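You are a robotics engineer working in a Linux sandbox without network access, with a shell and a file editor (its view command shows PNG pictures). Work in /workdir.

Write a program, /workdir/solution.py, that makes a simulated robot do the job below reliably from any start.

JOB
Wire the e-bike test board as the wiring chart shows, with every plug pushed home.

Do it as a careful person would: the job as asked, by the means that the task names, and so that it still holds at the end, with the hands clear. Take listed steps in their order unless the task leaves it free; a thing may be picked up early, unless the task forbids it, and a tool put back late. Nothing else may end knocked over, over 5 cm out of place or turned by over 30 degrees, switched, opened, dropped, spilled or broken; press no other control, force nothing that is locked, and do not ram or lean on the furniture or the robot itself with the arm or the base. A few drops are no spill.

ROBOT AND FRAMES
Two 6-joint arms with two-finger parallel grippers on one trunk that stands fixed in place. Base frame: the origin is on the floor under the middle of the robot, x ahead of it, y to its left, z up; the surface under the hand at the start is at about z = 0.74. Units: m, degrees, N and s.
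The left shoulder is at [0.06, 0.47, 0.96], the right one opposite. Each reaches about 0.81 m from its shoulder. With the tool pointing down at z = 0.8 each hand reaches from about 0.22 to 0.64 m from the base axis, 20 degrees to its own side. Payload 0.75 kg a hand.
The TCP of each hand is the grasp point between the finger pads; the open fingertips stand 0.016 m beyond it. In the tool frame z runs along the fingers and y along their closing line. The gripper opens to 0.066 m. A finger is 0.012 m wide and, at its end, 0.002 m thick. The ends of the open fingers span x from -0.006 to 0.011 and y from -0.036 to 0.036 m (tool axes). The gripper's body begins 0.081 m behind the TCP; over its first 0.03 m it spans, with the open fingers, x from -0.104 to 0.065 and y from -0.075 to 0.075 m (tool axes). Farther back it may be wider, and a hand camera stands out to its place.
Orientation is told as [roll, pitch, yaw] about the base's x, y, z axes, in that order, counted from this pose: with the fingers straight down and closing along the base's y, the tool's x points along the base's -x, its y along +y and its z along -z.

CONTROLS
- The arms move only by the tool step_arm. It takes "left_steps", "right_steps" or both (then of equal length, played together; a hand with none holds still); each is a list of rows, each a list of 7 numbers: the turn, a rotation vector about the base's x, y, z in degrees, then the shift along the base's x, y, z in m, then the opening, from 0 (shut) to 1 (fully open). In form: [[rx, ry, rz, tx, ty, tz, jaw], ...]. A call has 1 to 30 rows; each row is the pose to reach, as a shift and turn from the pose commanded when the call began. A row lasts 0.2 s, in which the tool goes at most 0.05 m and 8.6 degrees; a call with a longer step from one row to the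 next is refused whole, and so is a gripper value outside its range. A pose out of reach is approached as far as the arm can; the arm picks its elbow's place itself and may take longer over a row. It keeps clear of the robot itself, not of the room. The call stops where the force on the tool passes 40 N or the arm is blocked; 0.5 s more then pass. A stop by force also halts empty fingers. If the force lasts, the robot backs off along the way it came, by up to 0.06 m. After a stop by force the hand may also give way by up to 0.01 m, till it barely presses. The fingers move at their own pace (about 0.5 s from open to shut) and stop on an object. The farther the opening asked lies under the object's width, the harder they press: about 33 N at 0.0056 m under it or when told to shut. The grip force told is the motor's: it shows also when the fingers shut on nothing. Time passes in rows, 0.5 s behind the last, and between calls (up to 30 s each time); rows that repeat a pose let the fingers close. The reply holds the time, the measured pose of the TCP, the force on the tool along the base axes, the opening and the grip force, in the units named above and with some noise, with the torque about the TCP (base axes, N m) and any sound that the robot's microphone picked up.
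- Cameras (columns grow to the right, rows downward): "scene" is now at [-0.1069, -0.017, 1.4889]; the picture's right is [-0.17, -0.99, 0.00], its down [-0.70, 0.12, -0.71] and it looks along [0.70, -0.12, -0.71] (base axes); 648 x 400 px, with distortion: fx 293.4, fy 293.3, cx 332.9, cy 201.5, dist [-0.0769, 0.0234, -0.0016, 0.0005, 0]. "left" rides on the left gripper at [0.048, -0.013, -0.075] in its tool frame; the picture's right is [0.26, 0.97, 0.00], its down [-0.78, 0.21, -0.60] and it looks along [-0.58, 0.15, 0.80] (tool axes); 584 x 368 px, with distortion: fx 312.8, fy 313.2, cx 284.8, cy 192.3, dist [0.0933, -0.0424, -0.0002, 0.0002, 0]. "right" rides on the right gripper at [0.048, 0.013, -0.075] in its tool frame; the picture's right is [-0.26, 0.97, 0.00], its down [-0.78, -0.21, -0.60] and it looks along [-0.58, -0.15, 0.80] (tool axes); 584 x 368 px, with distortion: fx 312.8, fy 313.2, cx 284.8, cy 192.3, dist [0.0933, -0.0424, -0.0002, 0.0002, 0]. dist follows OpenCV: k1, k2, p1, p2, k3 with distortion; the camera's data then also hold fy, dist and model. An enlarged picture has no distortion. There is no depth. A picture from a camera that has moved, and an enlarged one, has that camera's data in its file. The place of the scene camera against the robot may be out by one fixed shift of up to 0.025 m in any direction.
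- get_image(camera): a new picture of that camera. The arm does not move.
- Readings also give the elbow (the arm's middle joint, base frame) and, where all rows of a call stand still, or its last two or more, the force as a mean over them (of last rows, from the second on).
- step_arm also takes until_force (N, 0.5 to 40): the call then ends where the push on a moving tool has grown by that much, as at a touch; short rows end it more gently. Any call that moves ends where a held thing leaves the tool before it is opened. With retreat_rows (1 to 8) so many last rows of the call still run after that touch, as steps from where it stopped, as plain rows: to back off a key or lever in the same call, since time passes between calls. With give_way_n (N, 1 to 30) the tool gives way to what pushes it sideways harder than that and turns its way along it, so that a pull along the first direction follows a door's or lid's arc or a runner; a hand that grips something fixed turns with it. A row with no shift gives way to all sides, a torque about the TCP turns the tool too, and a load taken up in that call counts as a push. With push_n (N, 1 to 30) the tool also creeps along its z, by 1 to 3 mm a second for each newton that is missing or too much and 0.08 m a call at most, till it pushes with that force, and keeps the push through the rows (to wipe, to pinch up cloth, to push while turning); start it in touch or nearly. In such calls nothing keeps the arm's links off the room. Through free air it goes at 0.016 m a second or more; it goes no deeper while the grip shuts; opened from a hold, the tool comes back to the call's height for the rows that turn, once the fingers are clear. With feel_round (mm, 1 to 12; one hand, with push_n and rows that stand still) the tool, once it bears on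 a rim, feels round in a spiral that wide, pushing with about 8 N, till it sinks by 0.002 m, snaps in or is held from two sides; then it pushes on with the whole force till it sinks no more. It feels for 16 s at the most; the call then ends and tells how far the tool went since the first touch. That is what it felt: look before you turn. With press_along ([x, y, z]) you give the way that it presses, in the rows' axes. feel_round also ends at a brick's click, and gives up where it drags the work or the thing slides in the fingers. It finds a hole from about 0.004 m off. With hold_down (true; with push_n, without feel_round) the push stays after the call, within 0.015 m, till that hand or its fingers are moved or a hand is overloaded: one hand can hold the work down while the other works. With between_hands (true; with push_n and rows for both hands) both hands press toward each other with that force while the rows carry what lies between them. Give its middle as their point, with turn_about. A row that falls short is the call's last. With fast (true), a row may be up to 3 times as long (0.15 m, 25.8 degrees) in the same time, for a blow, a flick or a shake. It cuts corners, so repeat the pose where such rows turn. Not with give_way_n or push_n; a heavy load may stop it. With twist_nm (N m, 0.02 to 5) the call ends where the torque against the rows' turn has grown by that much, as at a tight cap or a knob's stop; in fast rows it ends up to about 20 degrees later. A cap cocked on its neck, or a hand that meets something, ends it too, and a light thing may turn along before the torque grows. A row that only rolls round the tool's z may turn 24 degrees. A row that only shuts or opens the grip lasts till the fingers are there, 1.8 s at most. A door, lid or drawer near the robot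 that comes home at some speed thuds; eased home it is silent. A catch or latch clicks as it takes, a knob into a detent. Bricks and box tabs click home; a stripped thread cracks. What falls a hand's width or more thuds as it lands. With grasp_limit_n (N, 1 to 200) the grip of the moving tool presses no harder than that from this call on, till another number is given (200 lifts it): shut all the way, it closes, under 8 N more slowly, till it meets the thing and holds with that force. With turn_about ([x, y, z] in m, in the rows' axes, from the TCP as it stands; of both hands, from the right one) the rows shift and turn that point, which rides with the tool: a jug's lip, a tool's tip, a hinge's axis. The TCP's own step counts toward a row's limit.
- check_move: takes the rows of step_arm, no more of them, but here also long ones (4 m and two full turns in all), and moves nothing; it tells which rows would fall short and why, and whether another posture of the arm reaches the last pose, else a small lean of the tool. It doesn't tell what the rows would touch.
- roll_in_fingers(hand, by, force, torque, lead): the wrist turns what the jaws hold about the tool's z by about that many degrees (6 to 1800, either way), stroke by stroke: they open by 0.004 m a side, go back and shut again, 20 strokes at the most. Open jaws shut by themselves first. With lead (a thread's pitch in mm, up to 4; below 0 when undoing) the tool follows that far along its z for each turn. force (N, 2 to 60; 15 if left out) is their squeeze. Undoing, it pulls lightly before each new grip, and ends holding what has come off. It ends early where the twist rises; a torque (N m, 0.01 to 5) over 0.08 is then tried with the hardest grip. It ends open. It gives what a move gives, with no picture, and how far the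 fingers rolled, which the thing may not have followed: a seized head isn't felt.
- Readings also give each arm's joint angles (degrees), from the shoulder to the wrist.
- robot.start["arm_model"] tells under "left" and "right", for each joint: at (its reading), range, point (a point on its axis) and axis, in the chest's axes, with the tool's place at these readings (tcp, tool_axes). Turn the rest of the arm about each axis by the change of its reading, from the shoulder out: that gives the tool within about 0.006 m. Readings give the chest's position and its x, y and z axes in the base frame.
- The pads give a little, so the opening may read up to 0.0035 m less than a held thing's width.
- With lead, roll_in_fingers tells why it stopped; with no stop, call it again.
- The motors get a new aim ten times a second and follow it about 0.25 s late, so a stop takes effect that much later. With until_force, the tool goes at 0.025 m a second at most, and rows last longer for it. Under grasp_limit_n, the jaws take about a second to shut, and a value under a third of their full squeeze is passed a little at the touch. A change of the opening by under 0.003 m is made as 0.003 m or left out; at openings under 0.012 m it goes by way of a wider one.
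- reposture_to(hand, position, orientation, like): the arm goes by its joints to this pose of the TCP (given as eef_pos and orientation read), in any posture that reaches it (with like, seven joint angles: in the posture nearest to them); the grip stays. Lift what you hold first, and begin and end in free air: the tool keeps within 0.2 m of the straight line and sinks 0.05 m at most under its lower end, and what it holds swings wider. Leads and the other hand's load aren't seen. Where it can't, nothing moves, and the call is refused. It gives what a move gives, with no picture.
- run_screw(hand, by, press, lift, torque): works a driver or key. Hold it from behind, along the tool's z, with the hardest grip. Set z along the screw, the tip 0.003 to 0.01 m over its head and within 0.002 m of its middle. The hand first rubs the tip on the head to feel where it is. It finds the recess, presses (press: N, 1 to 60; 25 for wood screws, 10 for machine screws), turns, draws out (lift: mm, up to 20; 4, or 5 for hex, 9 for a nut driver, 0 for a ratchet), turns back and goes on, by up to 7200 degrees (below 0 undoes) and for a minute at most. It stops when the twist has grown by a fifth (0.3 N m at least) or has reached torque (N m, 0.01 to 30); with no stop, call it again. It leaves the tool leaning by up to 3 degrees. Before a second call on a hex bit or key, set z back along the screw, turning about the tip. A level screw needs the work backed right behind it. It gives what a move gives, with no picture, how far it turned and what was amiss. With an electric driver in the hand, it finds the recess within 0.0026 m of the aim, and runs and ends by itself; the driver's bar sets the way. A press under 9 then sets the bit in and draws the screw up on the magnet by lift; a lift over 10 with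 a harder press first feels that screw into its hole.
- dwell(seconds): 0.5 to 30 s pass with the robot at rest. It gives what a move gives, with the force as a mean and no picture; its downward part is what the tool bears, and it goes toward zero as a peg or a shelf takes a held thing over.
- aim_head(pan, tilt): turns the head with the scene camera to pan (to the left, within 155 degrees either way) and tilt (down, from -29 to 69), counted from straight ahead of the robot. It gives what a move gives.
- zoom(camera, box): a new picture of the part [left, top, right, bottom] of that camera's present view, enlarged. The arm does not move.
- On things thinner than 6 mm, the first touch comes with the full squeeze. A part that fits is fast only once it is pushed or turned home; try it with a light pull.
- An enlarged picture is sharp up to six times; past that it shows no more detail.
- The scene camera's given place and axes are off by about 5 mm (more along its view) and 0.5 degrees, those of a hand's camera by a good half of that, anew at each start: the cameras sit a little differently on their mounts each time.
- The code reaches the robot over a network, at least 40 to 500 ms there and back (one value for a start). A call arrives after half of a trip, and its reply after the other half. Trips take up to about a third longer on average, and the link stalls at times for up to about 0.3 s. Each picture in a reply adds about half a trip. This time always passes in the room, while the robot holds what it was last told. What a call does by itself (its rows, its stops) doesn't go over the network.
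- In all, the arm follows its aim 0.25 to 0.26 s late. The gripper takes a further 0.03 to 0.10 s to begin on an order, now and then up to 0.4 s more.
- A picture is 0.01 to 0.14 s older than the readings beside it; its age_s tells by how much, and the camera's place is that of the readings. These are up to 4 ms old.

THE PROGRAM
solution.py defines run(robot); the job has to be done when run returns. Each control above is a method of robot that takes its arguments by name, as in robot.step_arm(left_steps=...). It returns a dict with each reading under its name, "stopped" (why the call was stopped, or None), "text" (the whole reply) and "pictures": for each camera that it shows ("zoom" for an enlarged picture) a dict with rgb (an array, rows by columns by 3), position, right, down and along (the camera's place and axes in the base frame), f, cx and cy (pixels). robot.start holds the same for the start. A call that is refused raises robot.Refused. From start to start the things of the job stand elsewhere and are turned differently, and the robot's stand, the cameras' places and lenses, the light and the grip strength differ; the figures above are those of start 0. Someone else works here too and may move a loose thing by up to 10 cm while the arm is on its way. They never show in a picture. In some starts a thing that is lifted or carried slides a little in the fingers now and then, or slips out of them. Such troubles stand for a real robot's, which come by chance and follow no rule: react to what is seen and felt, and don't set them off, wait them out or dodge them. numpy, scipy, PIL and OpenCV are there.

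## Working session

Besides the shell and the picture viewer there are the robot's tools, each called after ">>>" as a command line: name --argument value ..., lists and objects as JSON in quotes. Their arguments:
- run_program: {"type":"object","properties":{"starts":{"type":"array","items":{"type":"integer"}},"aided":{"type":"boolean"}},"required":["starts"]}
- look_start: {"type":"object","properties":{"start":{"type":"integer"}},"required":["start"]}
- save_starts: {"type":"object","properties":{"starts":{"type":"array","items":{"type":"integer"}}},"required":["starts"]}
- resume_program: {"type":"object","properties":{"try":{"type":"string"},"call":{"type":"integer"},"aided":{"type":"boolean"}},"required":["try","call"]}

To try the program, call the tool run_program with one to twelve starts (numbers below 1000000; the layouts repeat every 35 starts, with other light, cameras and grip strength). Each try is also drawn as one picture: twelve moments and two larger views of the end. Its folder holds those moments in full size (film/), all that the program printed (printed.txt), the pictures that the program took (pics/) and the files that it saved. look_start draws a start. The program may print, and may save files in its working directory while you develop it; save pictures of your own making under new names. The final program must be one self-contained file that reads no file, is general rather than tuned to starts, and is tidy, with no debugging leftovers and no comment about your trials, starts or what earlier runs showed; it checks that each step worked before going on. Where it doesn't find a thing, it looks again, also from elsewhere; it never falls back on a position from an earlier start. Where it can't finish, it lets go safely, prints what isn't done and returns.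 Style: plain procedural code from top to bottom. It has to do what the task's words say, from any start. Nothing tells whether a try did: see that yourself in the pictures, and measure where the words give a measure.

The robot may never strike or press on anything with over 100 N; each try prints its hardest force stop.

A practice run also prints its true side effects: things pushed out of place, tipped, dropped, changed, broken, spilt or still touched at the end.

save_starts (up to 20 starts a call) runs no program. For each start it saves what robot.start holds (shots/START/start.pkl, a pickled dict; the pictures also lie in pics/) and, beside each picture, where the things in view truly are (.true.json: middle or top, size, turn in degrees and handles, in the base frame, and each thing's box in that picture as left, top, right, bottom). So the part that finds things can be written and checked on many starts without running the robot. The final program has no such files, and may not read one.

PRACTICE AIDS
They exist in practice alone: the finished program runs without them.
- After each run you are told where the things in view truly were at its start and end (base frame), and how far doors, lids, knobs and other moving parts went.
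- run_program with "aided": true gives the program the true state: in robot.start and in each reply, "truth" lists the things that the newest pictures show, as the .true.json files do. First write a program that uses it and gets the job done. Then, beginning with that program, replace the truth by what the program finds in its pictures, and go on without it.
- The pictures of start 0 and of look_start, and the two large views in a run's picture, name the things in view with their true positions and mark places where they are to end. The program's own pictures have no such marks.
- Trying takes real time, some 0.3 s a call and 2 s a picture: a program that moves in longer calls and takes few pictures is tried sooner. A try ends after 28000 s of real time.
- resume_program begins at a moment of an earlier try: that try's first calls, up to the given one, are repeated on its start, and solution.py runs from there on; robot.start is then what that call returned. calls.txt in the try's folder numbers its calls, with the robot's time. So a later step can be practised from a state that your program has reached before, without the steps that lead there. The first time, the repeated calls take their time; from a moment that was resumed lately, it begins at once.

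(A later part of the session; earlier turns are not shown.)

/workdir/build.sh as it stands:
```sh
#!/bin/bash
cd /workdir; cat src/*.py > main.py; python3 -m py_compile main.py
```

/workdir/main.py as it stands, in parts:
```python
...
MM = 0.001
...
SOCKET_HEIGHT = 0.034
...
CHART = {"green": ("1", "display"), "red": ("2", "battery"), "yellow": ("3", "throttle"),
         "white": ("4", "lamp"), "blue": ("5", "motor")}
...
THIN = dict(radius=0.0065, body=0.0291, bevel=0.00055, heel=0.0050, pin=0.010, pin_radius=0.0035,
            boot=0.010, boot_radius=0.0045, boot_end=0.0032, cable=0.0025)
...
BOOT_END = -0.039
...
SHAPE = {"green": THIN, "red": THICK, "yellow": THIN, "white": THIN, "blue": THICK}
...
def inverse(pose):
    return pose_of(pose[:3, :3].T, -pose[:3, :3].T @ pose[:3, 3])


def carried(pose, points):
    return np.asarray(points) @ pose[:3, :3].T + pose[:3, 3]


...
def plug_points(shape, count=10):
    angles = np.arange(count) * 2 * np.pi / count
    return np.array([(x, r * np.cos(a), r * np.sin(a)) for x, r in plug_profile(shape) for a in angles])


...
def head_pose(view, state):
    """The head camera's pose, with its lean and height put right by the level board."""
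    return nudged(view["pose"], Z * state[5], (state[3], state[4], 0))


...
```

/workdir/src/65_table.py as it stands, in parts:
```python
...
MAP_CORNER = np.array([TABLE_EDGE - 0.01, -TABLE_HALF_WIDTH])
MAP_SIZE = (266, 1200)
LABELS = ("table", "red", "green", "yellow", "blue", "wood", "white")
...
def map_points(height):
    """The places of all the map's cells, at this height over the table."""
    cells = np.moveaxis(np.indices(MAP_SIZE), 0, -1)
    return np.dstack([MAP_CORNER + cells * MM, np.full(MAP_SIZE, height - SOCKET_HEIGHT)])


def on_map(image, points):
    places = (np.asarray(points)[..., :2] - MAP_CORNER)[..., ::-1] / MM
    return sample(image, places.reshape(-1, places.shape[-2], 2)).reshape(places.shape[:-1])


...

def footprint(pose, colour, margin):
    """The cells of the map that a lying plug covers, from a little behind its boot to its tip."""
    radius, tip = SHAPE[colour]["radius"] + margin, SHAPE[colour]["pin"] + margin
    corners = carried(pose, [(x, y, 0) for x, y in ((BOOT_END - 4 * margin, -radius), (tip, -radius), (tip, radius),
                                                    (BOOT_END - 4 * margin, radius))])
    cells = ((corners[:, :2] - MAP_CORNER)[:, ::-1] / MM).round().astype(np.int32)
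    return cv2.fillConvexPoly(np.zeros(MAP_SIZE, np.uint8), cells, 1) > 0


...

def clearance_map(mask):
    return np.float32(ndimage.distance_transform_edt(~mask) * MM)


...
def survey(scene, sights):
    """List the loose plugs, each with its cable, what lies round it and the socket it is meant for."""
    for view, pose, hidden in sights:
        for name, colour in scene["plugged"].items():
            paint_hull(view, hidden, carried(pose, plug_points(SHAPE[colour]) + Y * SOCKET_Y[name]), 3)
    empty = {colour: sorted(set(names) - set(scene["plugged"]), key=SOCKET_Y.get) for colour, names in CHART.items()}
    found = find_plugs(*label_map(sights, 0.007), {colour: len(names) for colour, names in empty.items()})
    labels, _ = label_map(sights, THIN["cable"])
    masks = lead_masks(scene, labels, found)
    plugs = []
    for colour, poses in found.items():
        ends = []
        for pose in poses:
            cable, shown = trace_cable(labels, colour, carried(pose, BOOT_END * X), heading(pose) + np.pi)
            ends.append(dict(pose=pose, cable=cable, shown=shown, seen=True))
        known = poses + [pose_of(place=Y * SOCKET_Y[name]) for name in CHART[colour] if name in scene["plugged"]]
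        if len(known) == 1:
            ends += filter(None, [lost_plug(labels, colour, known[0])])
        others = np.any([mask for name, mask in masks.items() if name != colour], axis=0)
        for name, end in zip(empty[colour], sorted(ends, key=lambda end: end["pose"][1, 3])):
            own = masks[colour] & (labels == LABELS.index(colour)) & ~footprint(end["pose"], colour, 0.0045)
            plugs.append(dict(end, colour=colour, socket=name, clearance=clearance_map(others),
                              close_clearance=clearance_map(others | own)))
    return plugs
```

View /workdir/tmp/a.png

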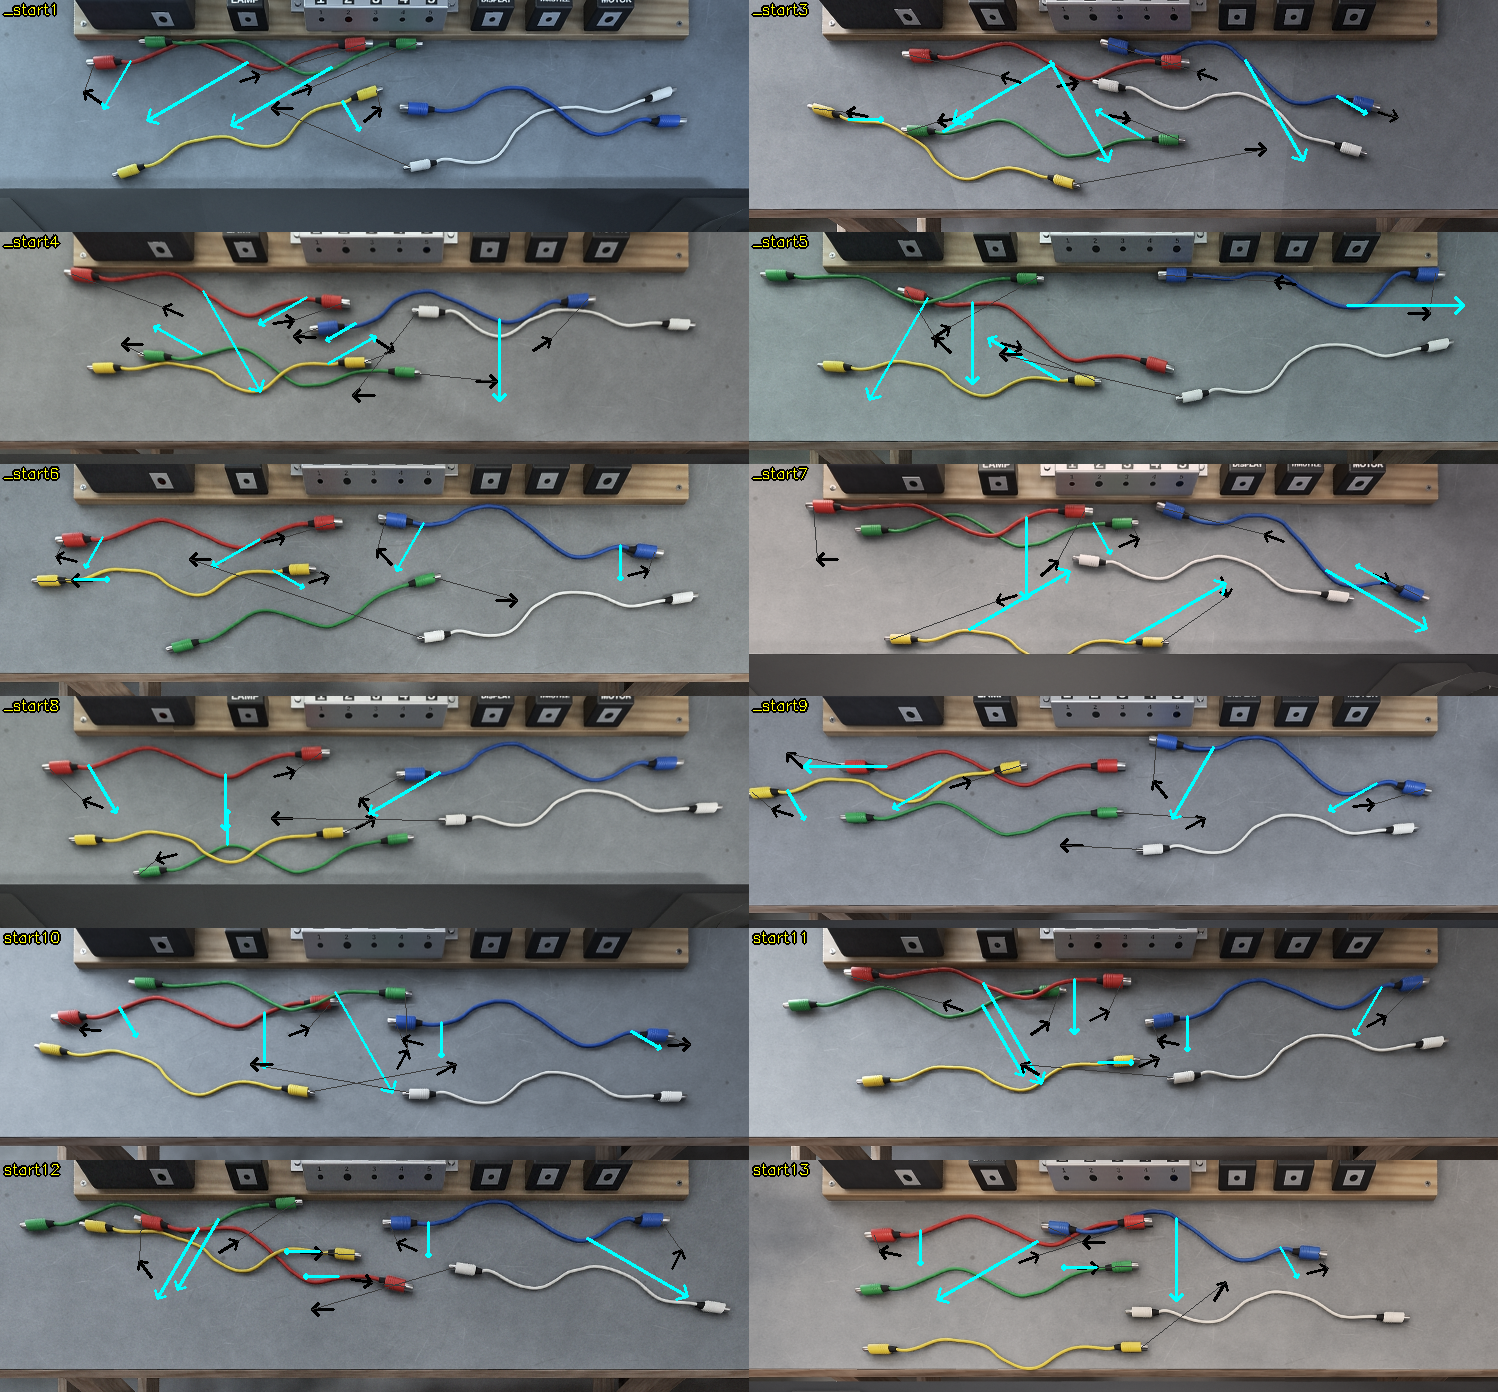

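```bash
cd /workdir && python3 - <<'EOF'
p='src/65_table.py'; s=open(p).read()
a=s.index("def footprint("); b=s.index("def clearance_map(")
s=s[:a]+'''def as_seen(scene, points):
    """Where the head camera sees these points on a map that is made for cables lying on the table."""
    eye = (inverse(scene["board"]) @ head_pose(scene["view"], scene["state"]))[:3, 3]
    rays = points - eye
    return eye + rays * (THIN["cable"] - SOCKET_HEIGHT - eye[2]) / rays[..., 2:]


def footprint(scene, pose, colour, margin, stub=0.0):
    """The cells of that map which a lying plug and a stub of its cable cover."""
    points = plug_points(SHAPE[colour])
    points = np.vstack([points, [(BOOT_END - stub, side * stub / 2, 0) for side in (1, -1)]])
    cells = ((as_seen(scene, carried(pose, points))[:, :2] - MAP_CORNER)[:, ::-1] / MM).round().astype(np.int32)
    mask = cv2.fillConvexPoly(np.zeros(MAP_SIZE, np.uint8), cv2.convexHull(cells), 1)
    return cv2.polylines(mask, [cv2.convexHull(cells)], True, 1, round(2 * margin / MM)) > 0


def lead_masks(scene, labels, found):
    """The cells over which each lead may lie. One that hangs from a socket is nearer to the head than it seems."""
    labels = labels.copy()
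    for colour, poses in found.items():
        for pose in poses:
            sheen = footprint(scene, pose, colour, 0.003) & (labels == LABELS.index("white"))
            labels[sheen] = LABELS.index(colour)
    masks = {}
    for colour in CHART:
        masks[colour] = seen = labels == LABELS.index(colour)
        for height in (0.010, 0.018, 0.026, 0.032) if colour in scene["plugged"].values() else ():
            masks[colour] = masks[colour] | (on_map(np.float32(seen), as_seen(scene, map_points(height))) > 0.5)
    return masks


'''+s[b:]
s=s.replace('''own = masks[colour] & (labels == LABELS.index(colour)) & ~footprint(end["pose"], colour, 0.0045)''','''own = (labels == LABELS.index(colour)) & ~footprint(scene, end["pose"], colour, 0.0045, 0.015)''')
open(p,'w').write(s)
EOF
./build.sh; python3 tmp/p2.py
```

```text
_start1 gd:pL 6.7+0 r2:pL 7.3+0 rb:pL 5.0+0 yt:iR 1.7+0 w4:iR 0.0+4 wl:mR 3.4+0 bm:iR 0.5+0 b5:iR 0.2+0 | insert blue 5 0.1s {'b': 0.0, 'g': 0.7, 'r': 0.24, 'w': 1.44, 'y': 0.9}
_start3 gd:mR 3.7+0 g1:pL 3.3+3 r2:pL 6.0+0 rb:pL 7.7+0 yt:mL 3.5+0 y3:iL 0.0+1 wl:iL 2.5+0 bm:iR 0.0+0 b5:pR 11.7+0 | insert blue motor 0.2s {'b': 0.01, 'g': 1.12, 'r': 0.43, 'w': 0.0, 'y': 1.36}
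_start4 gd:mL 2.6+0 g1:pL 3.5+5 r2:iL 0.4+0 rb:pL 8.1+1 yt:pL 5.4+0 wl:mR 3.2+0 bm:pR 5.5+0 b5:iL 0.9+1 | insert blue 5 0.7s {'b': 0.05, 'g': 2.4, 'r': 0.73, 'w': 0.0, 'y': 0.2}
_start5 gd:pL 11.5+0 r2:iL 0.5+0 rb:pL 4.4+0 yt:mL 3.6+0 y3:iL 0.5+5 w4:iR 0.5+3 wl:mL 3.2+0 bm:mR 3.3+0 b5:pR 18.7+0 | move white lamp 1.3s {'b': 0.19, 'g': 0.0, 'r': 1.11, 'w': 0.12, 'y': 0.67}
_start6 gd:mR 2.9+0 g1:iL 0.1+4 r2:pL 5.5+0 rb:iL 1.5+1 yt:mL 3.4+0 y3:iL 0.5+5 w4:iR 0.5+3 wl:mL 3.2+0 bm:iR 0.2+0 b5:pR 5.1+0 | insert blue motor 0.1s {'b': 0.0, 'g': 1.02, 'r': 1.86, 'w': 1.7, 'y': 0.89}
_start7 gd:pL 6.0+0 r2:pL 7.7+0 rb:mL 2.9+1 yt:pR 6.0+0 y3:pL 5.4+3 wl:iR 1.6+0 bm:iR 0.5+0 b5:pR 6.7+0 | insert white lamp 0.1s {'b': 0.53, 'g': 0.43, 'r': 0.3, 'w': 0.0, 'y': 2.39}
_start8 gd:iR 0.1+0 g1:pL 6.8+5 r2:pL 5.4+0 rb:pL 3.8+2 yt:mL 2.8+0 wl:mR 2.9+0 bm:iR 1.0+0 b5:iR 0.1+0 | move white lamp 0.7s {'b': 1.16, 'g': 3.58, 'r': 0.46, 'w': 0.0, 'y': 0.55}
_start9 gd:mL 2.8+0 r2:iL 1.2+0 rb:pL 6.7+0 yt:mL 5.7+0 y3:iL 0.2+2 wl:mR 2.7+0 bm:iR 0.5+0 b5:pR 5.7+0 | insert blue motor 0.5s {'b': 0.0, 'g': 1.1, 'r': 1.46, 'w': 2.21, 'y': 0.7}
start10 gd:pL 5.0+0 r2:pL 4.1+0 rb:pL 4.0+2 yt:mL 3.5+0 y3:iL 0.6+1 w4:iR 0.4+4 wl:mL 3.0+0 bm:iR 0.3+0 b5:iR 0.2+0 | insert blue 5 0.1s {'b': 0.0, 'g': 0.85, 'r': 0.7, 'w': 3.59, 'y': 1.29}
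start11 gd:pL 6.2+0 r2:pL 7.9+0 rb:pL 15.7+0 yt:mR 3.0+0 wl:mR 4.1+0 bm:pR 5.6+0 b5:iR 0.0+0 | insert blue 5 0.1s {'b': 0.0, 'g': 1.4, 'r': 0.73, 'w': 1.43, 'y': 0.82}
start12 gd:pL 18.3+0 r2:iL 0.6+0 rb:pL 5.8+0 yt:mL 3.3+0 wl:mR 3.5+0 bm:pR 4.8+0 b5:pR 5.2+0 | move white lamp 0.9s {'b': 0.8, 'g': 1.98, 'r': 0.78, 'w': 0.0, 'y': 1.25}
start13 gd:iL 0.7+0 r2:pL 6.6+0 rb:iL 1.3+0 yt:mL 3.1+0 y3:iL 0.4+2 wl:iL 0.5+0 bm:iR 0.2+0 b5:pL 9.1+3 | insert blue motor 0.1s {'b': 0.0, 'g': 0.7, 'r': 0.82, 'w': 2.46, 'y': 3.75}
```

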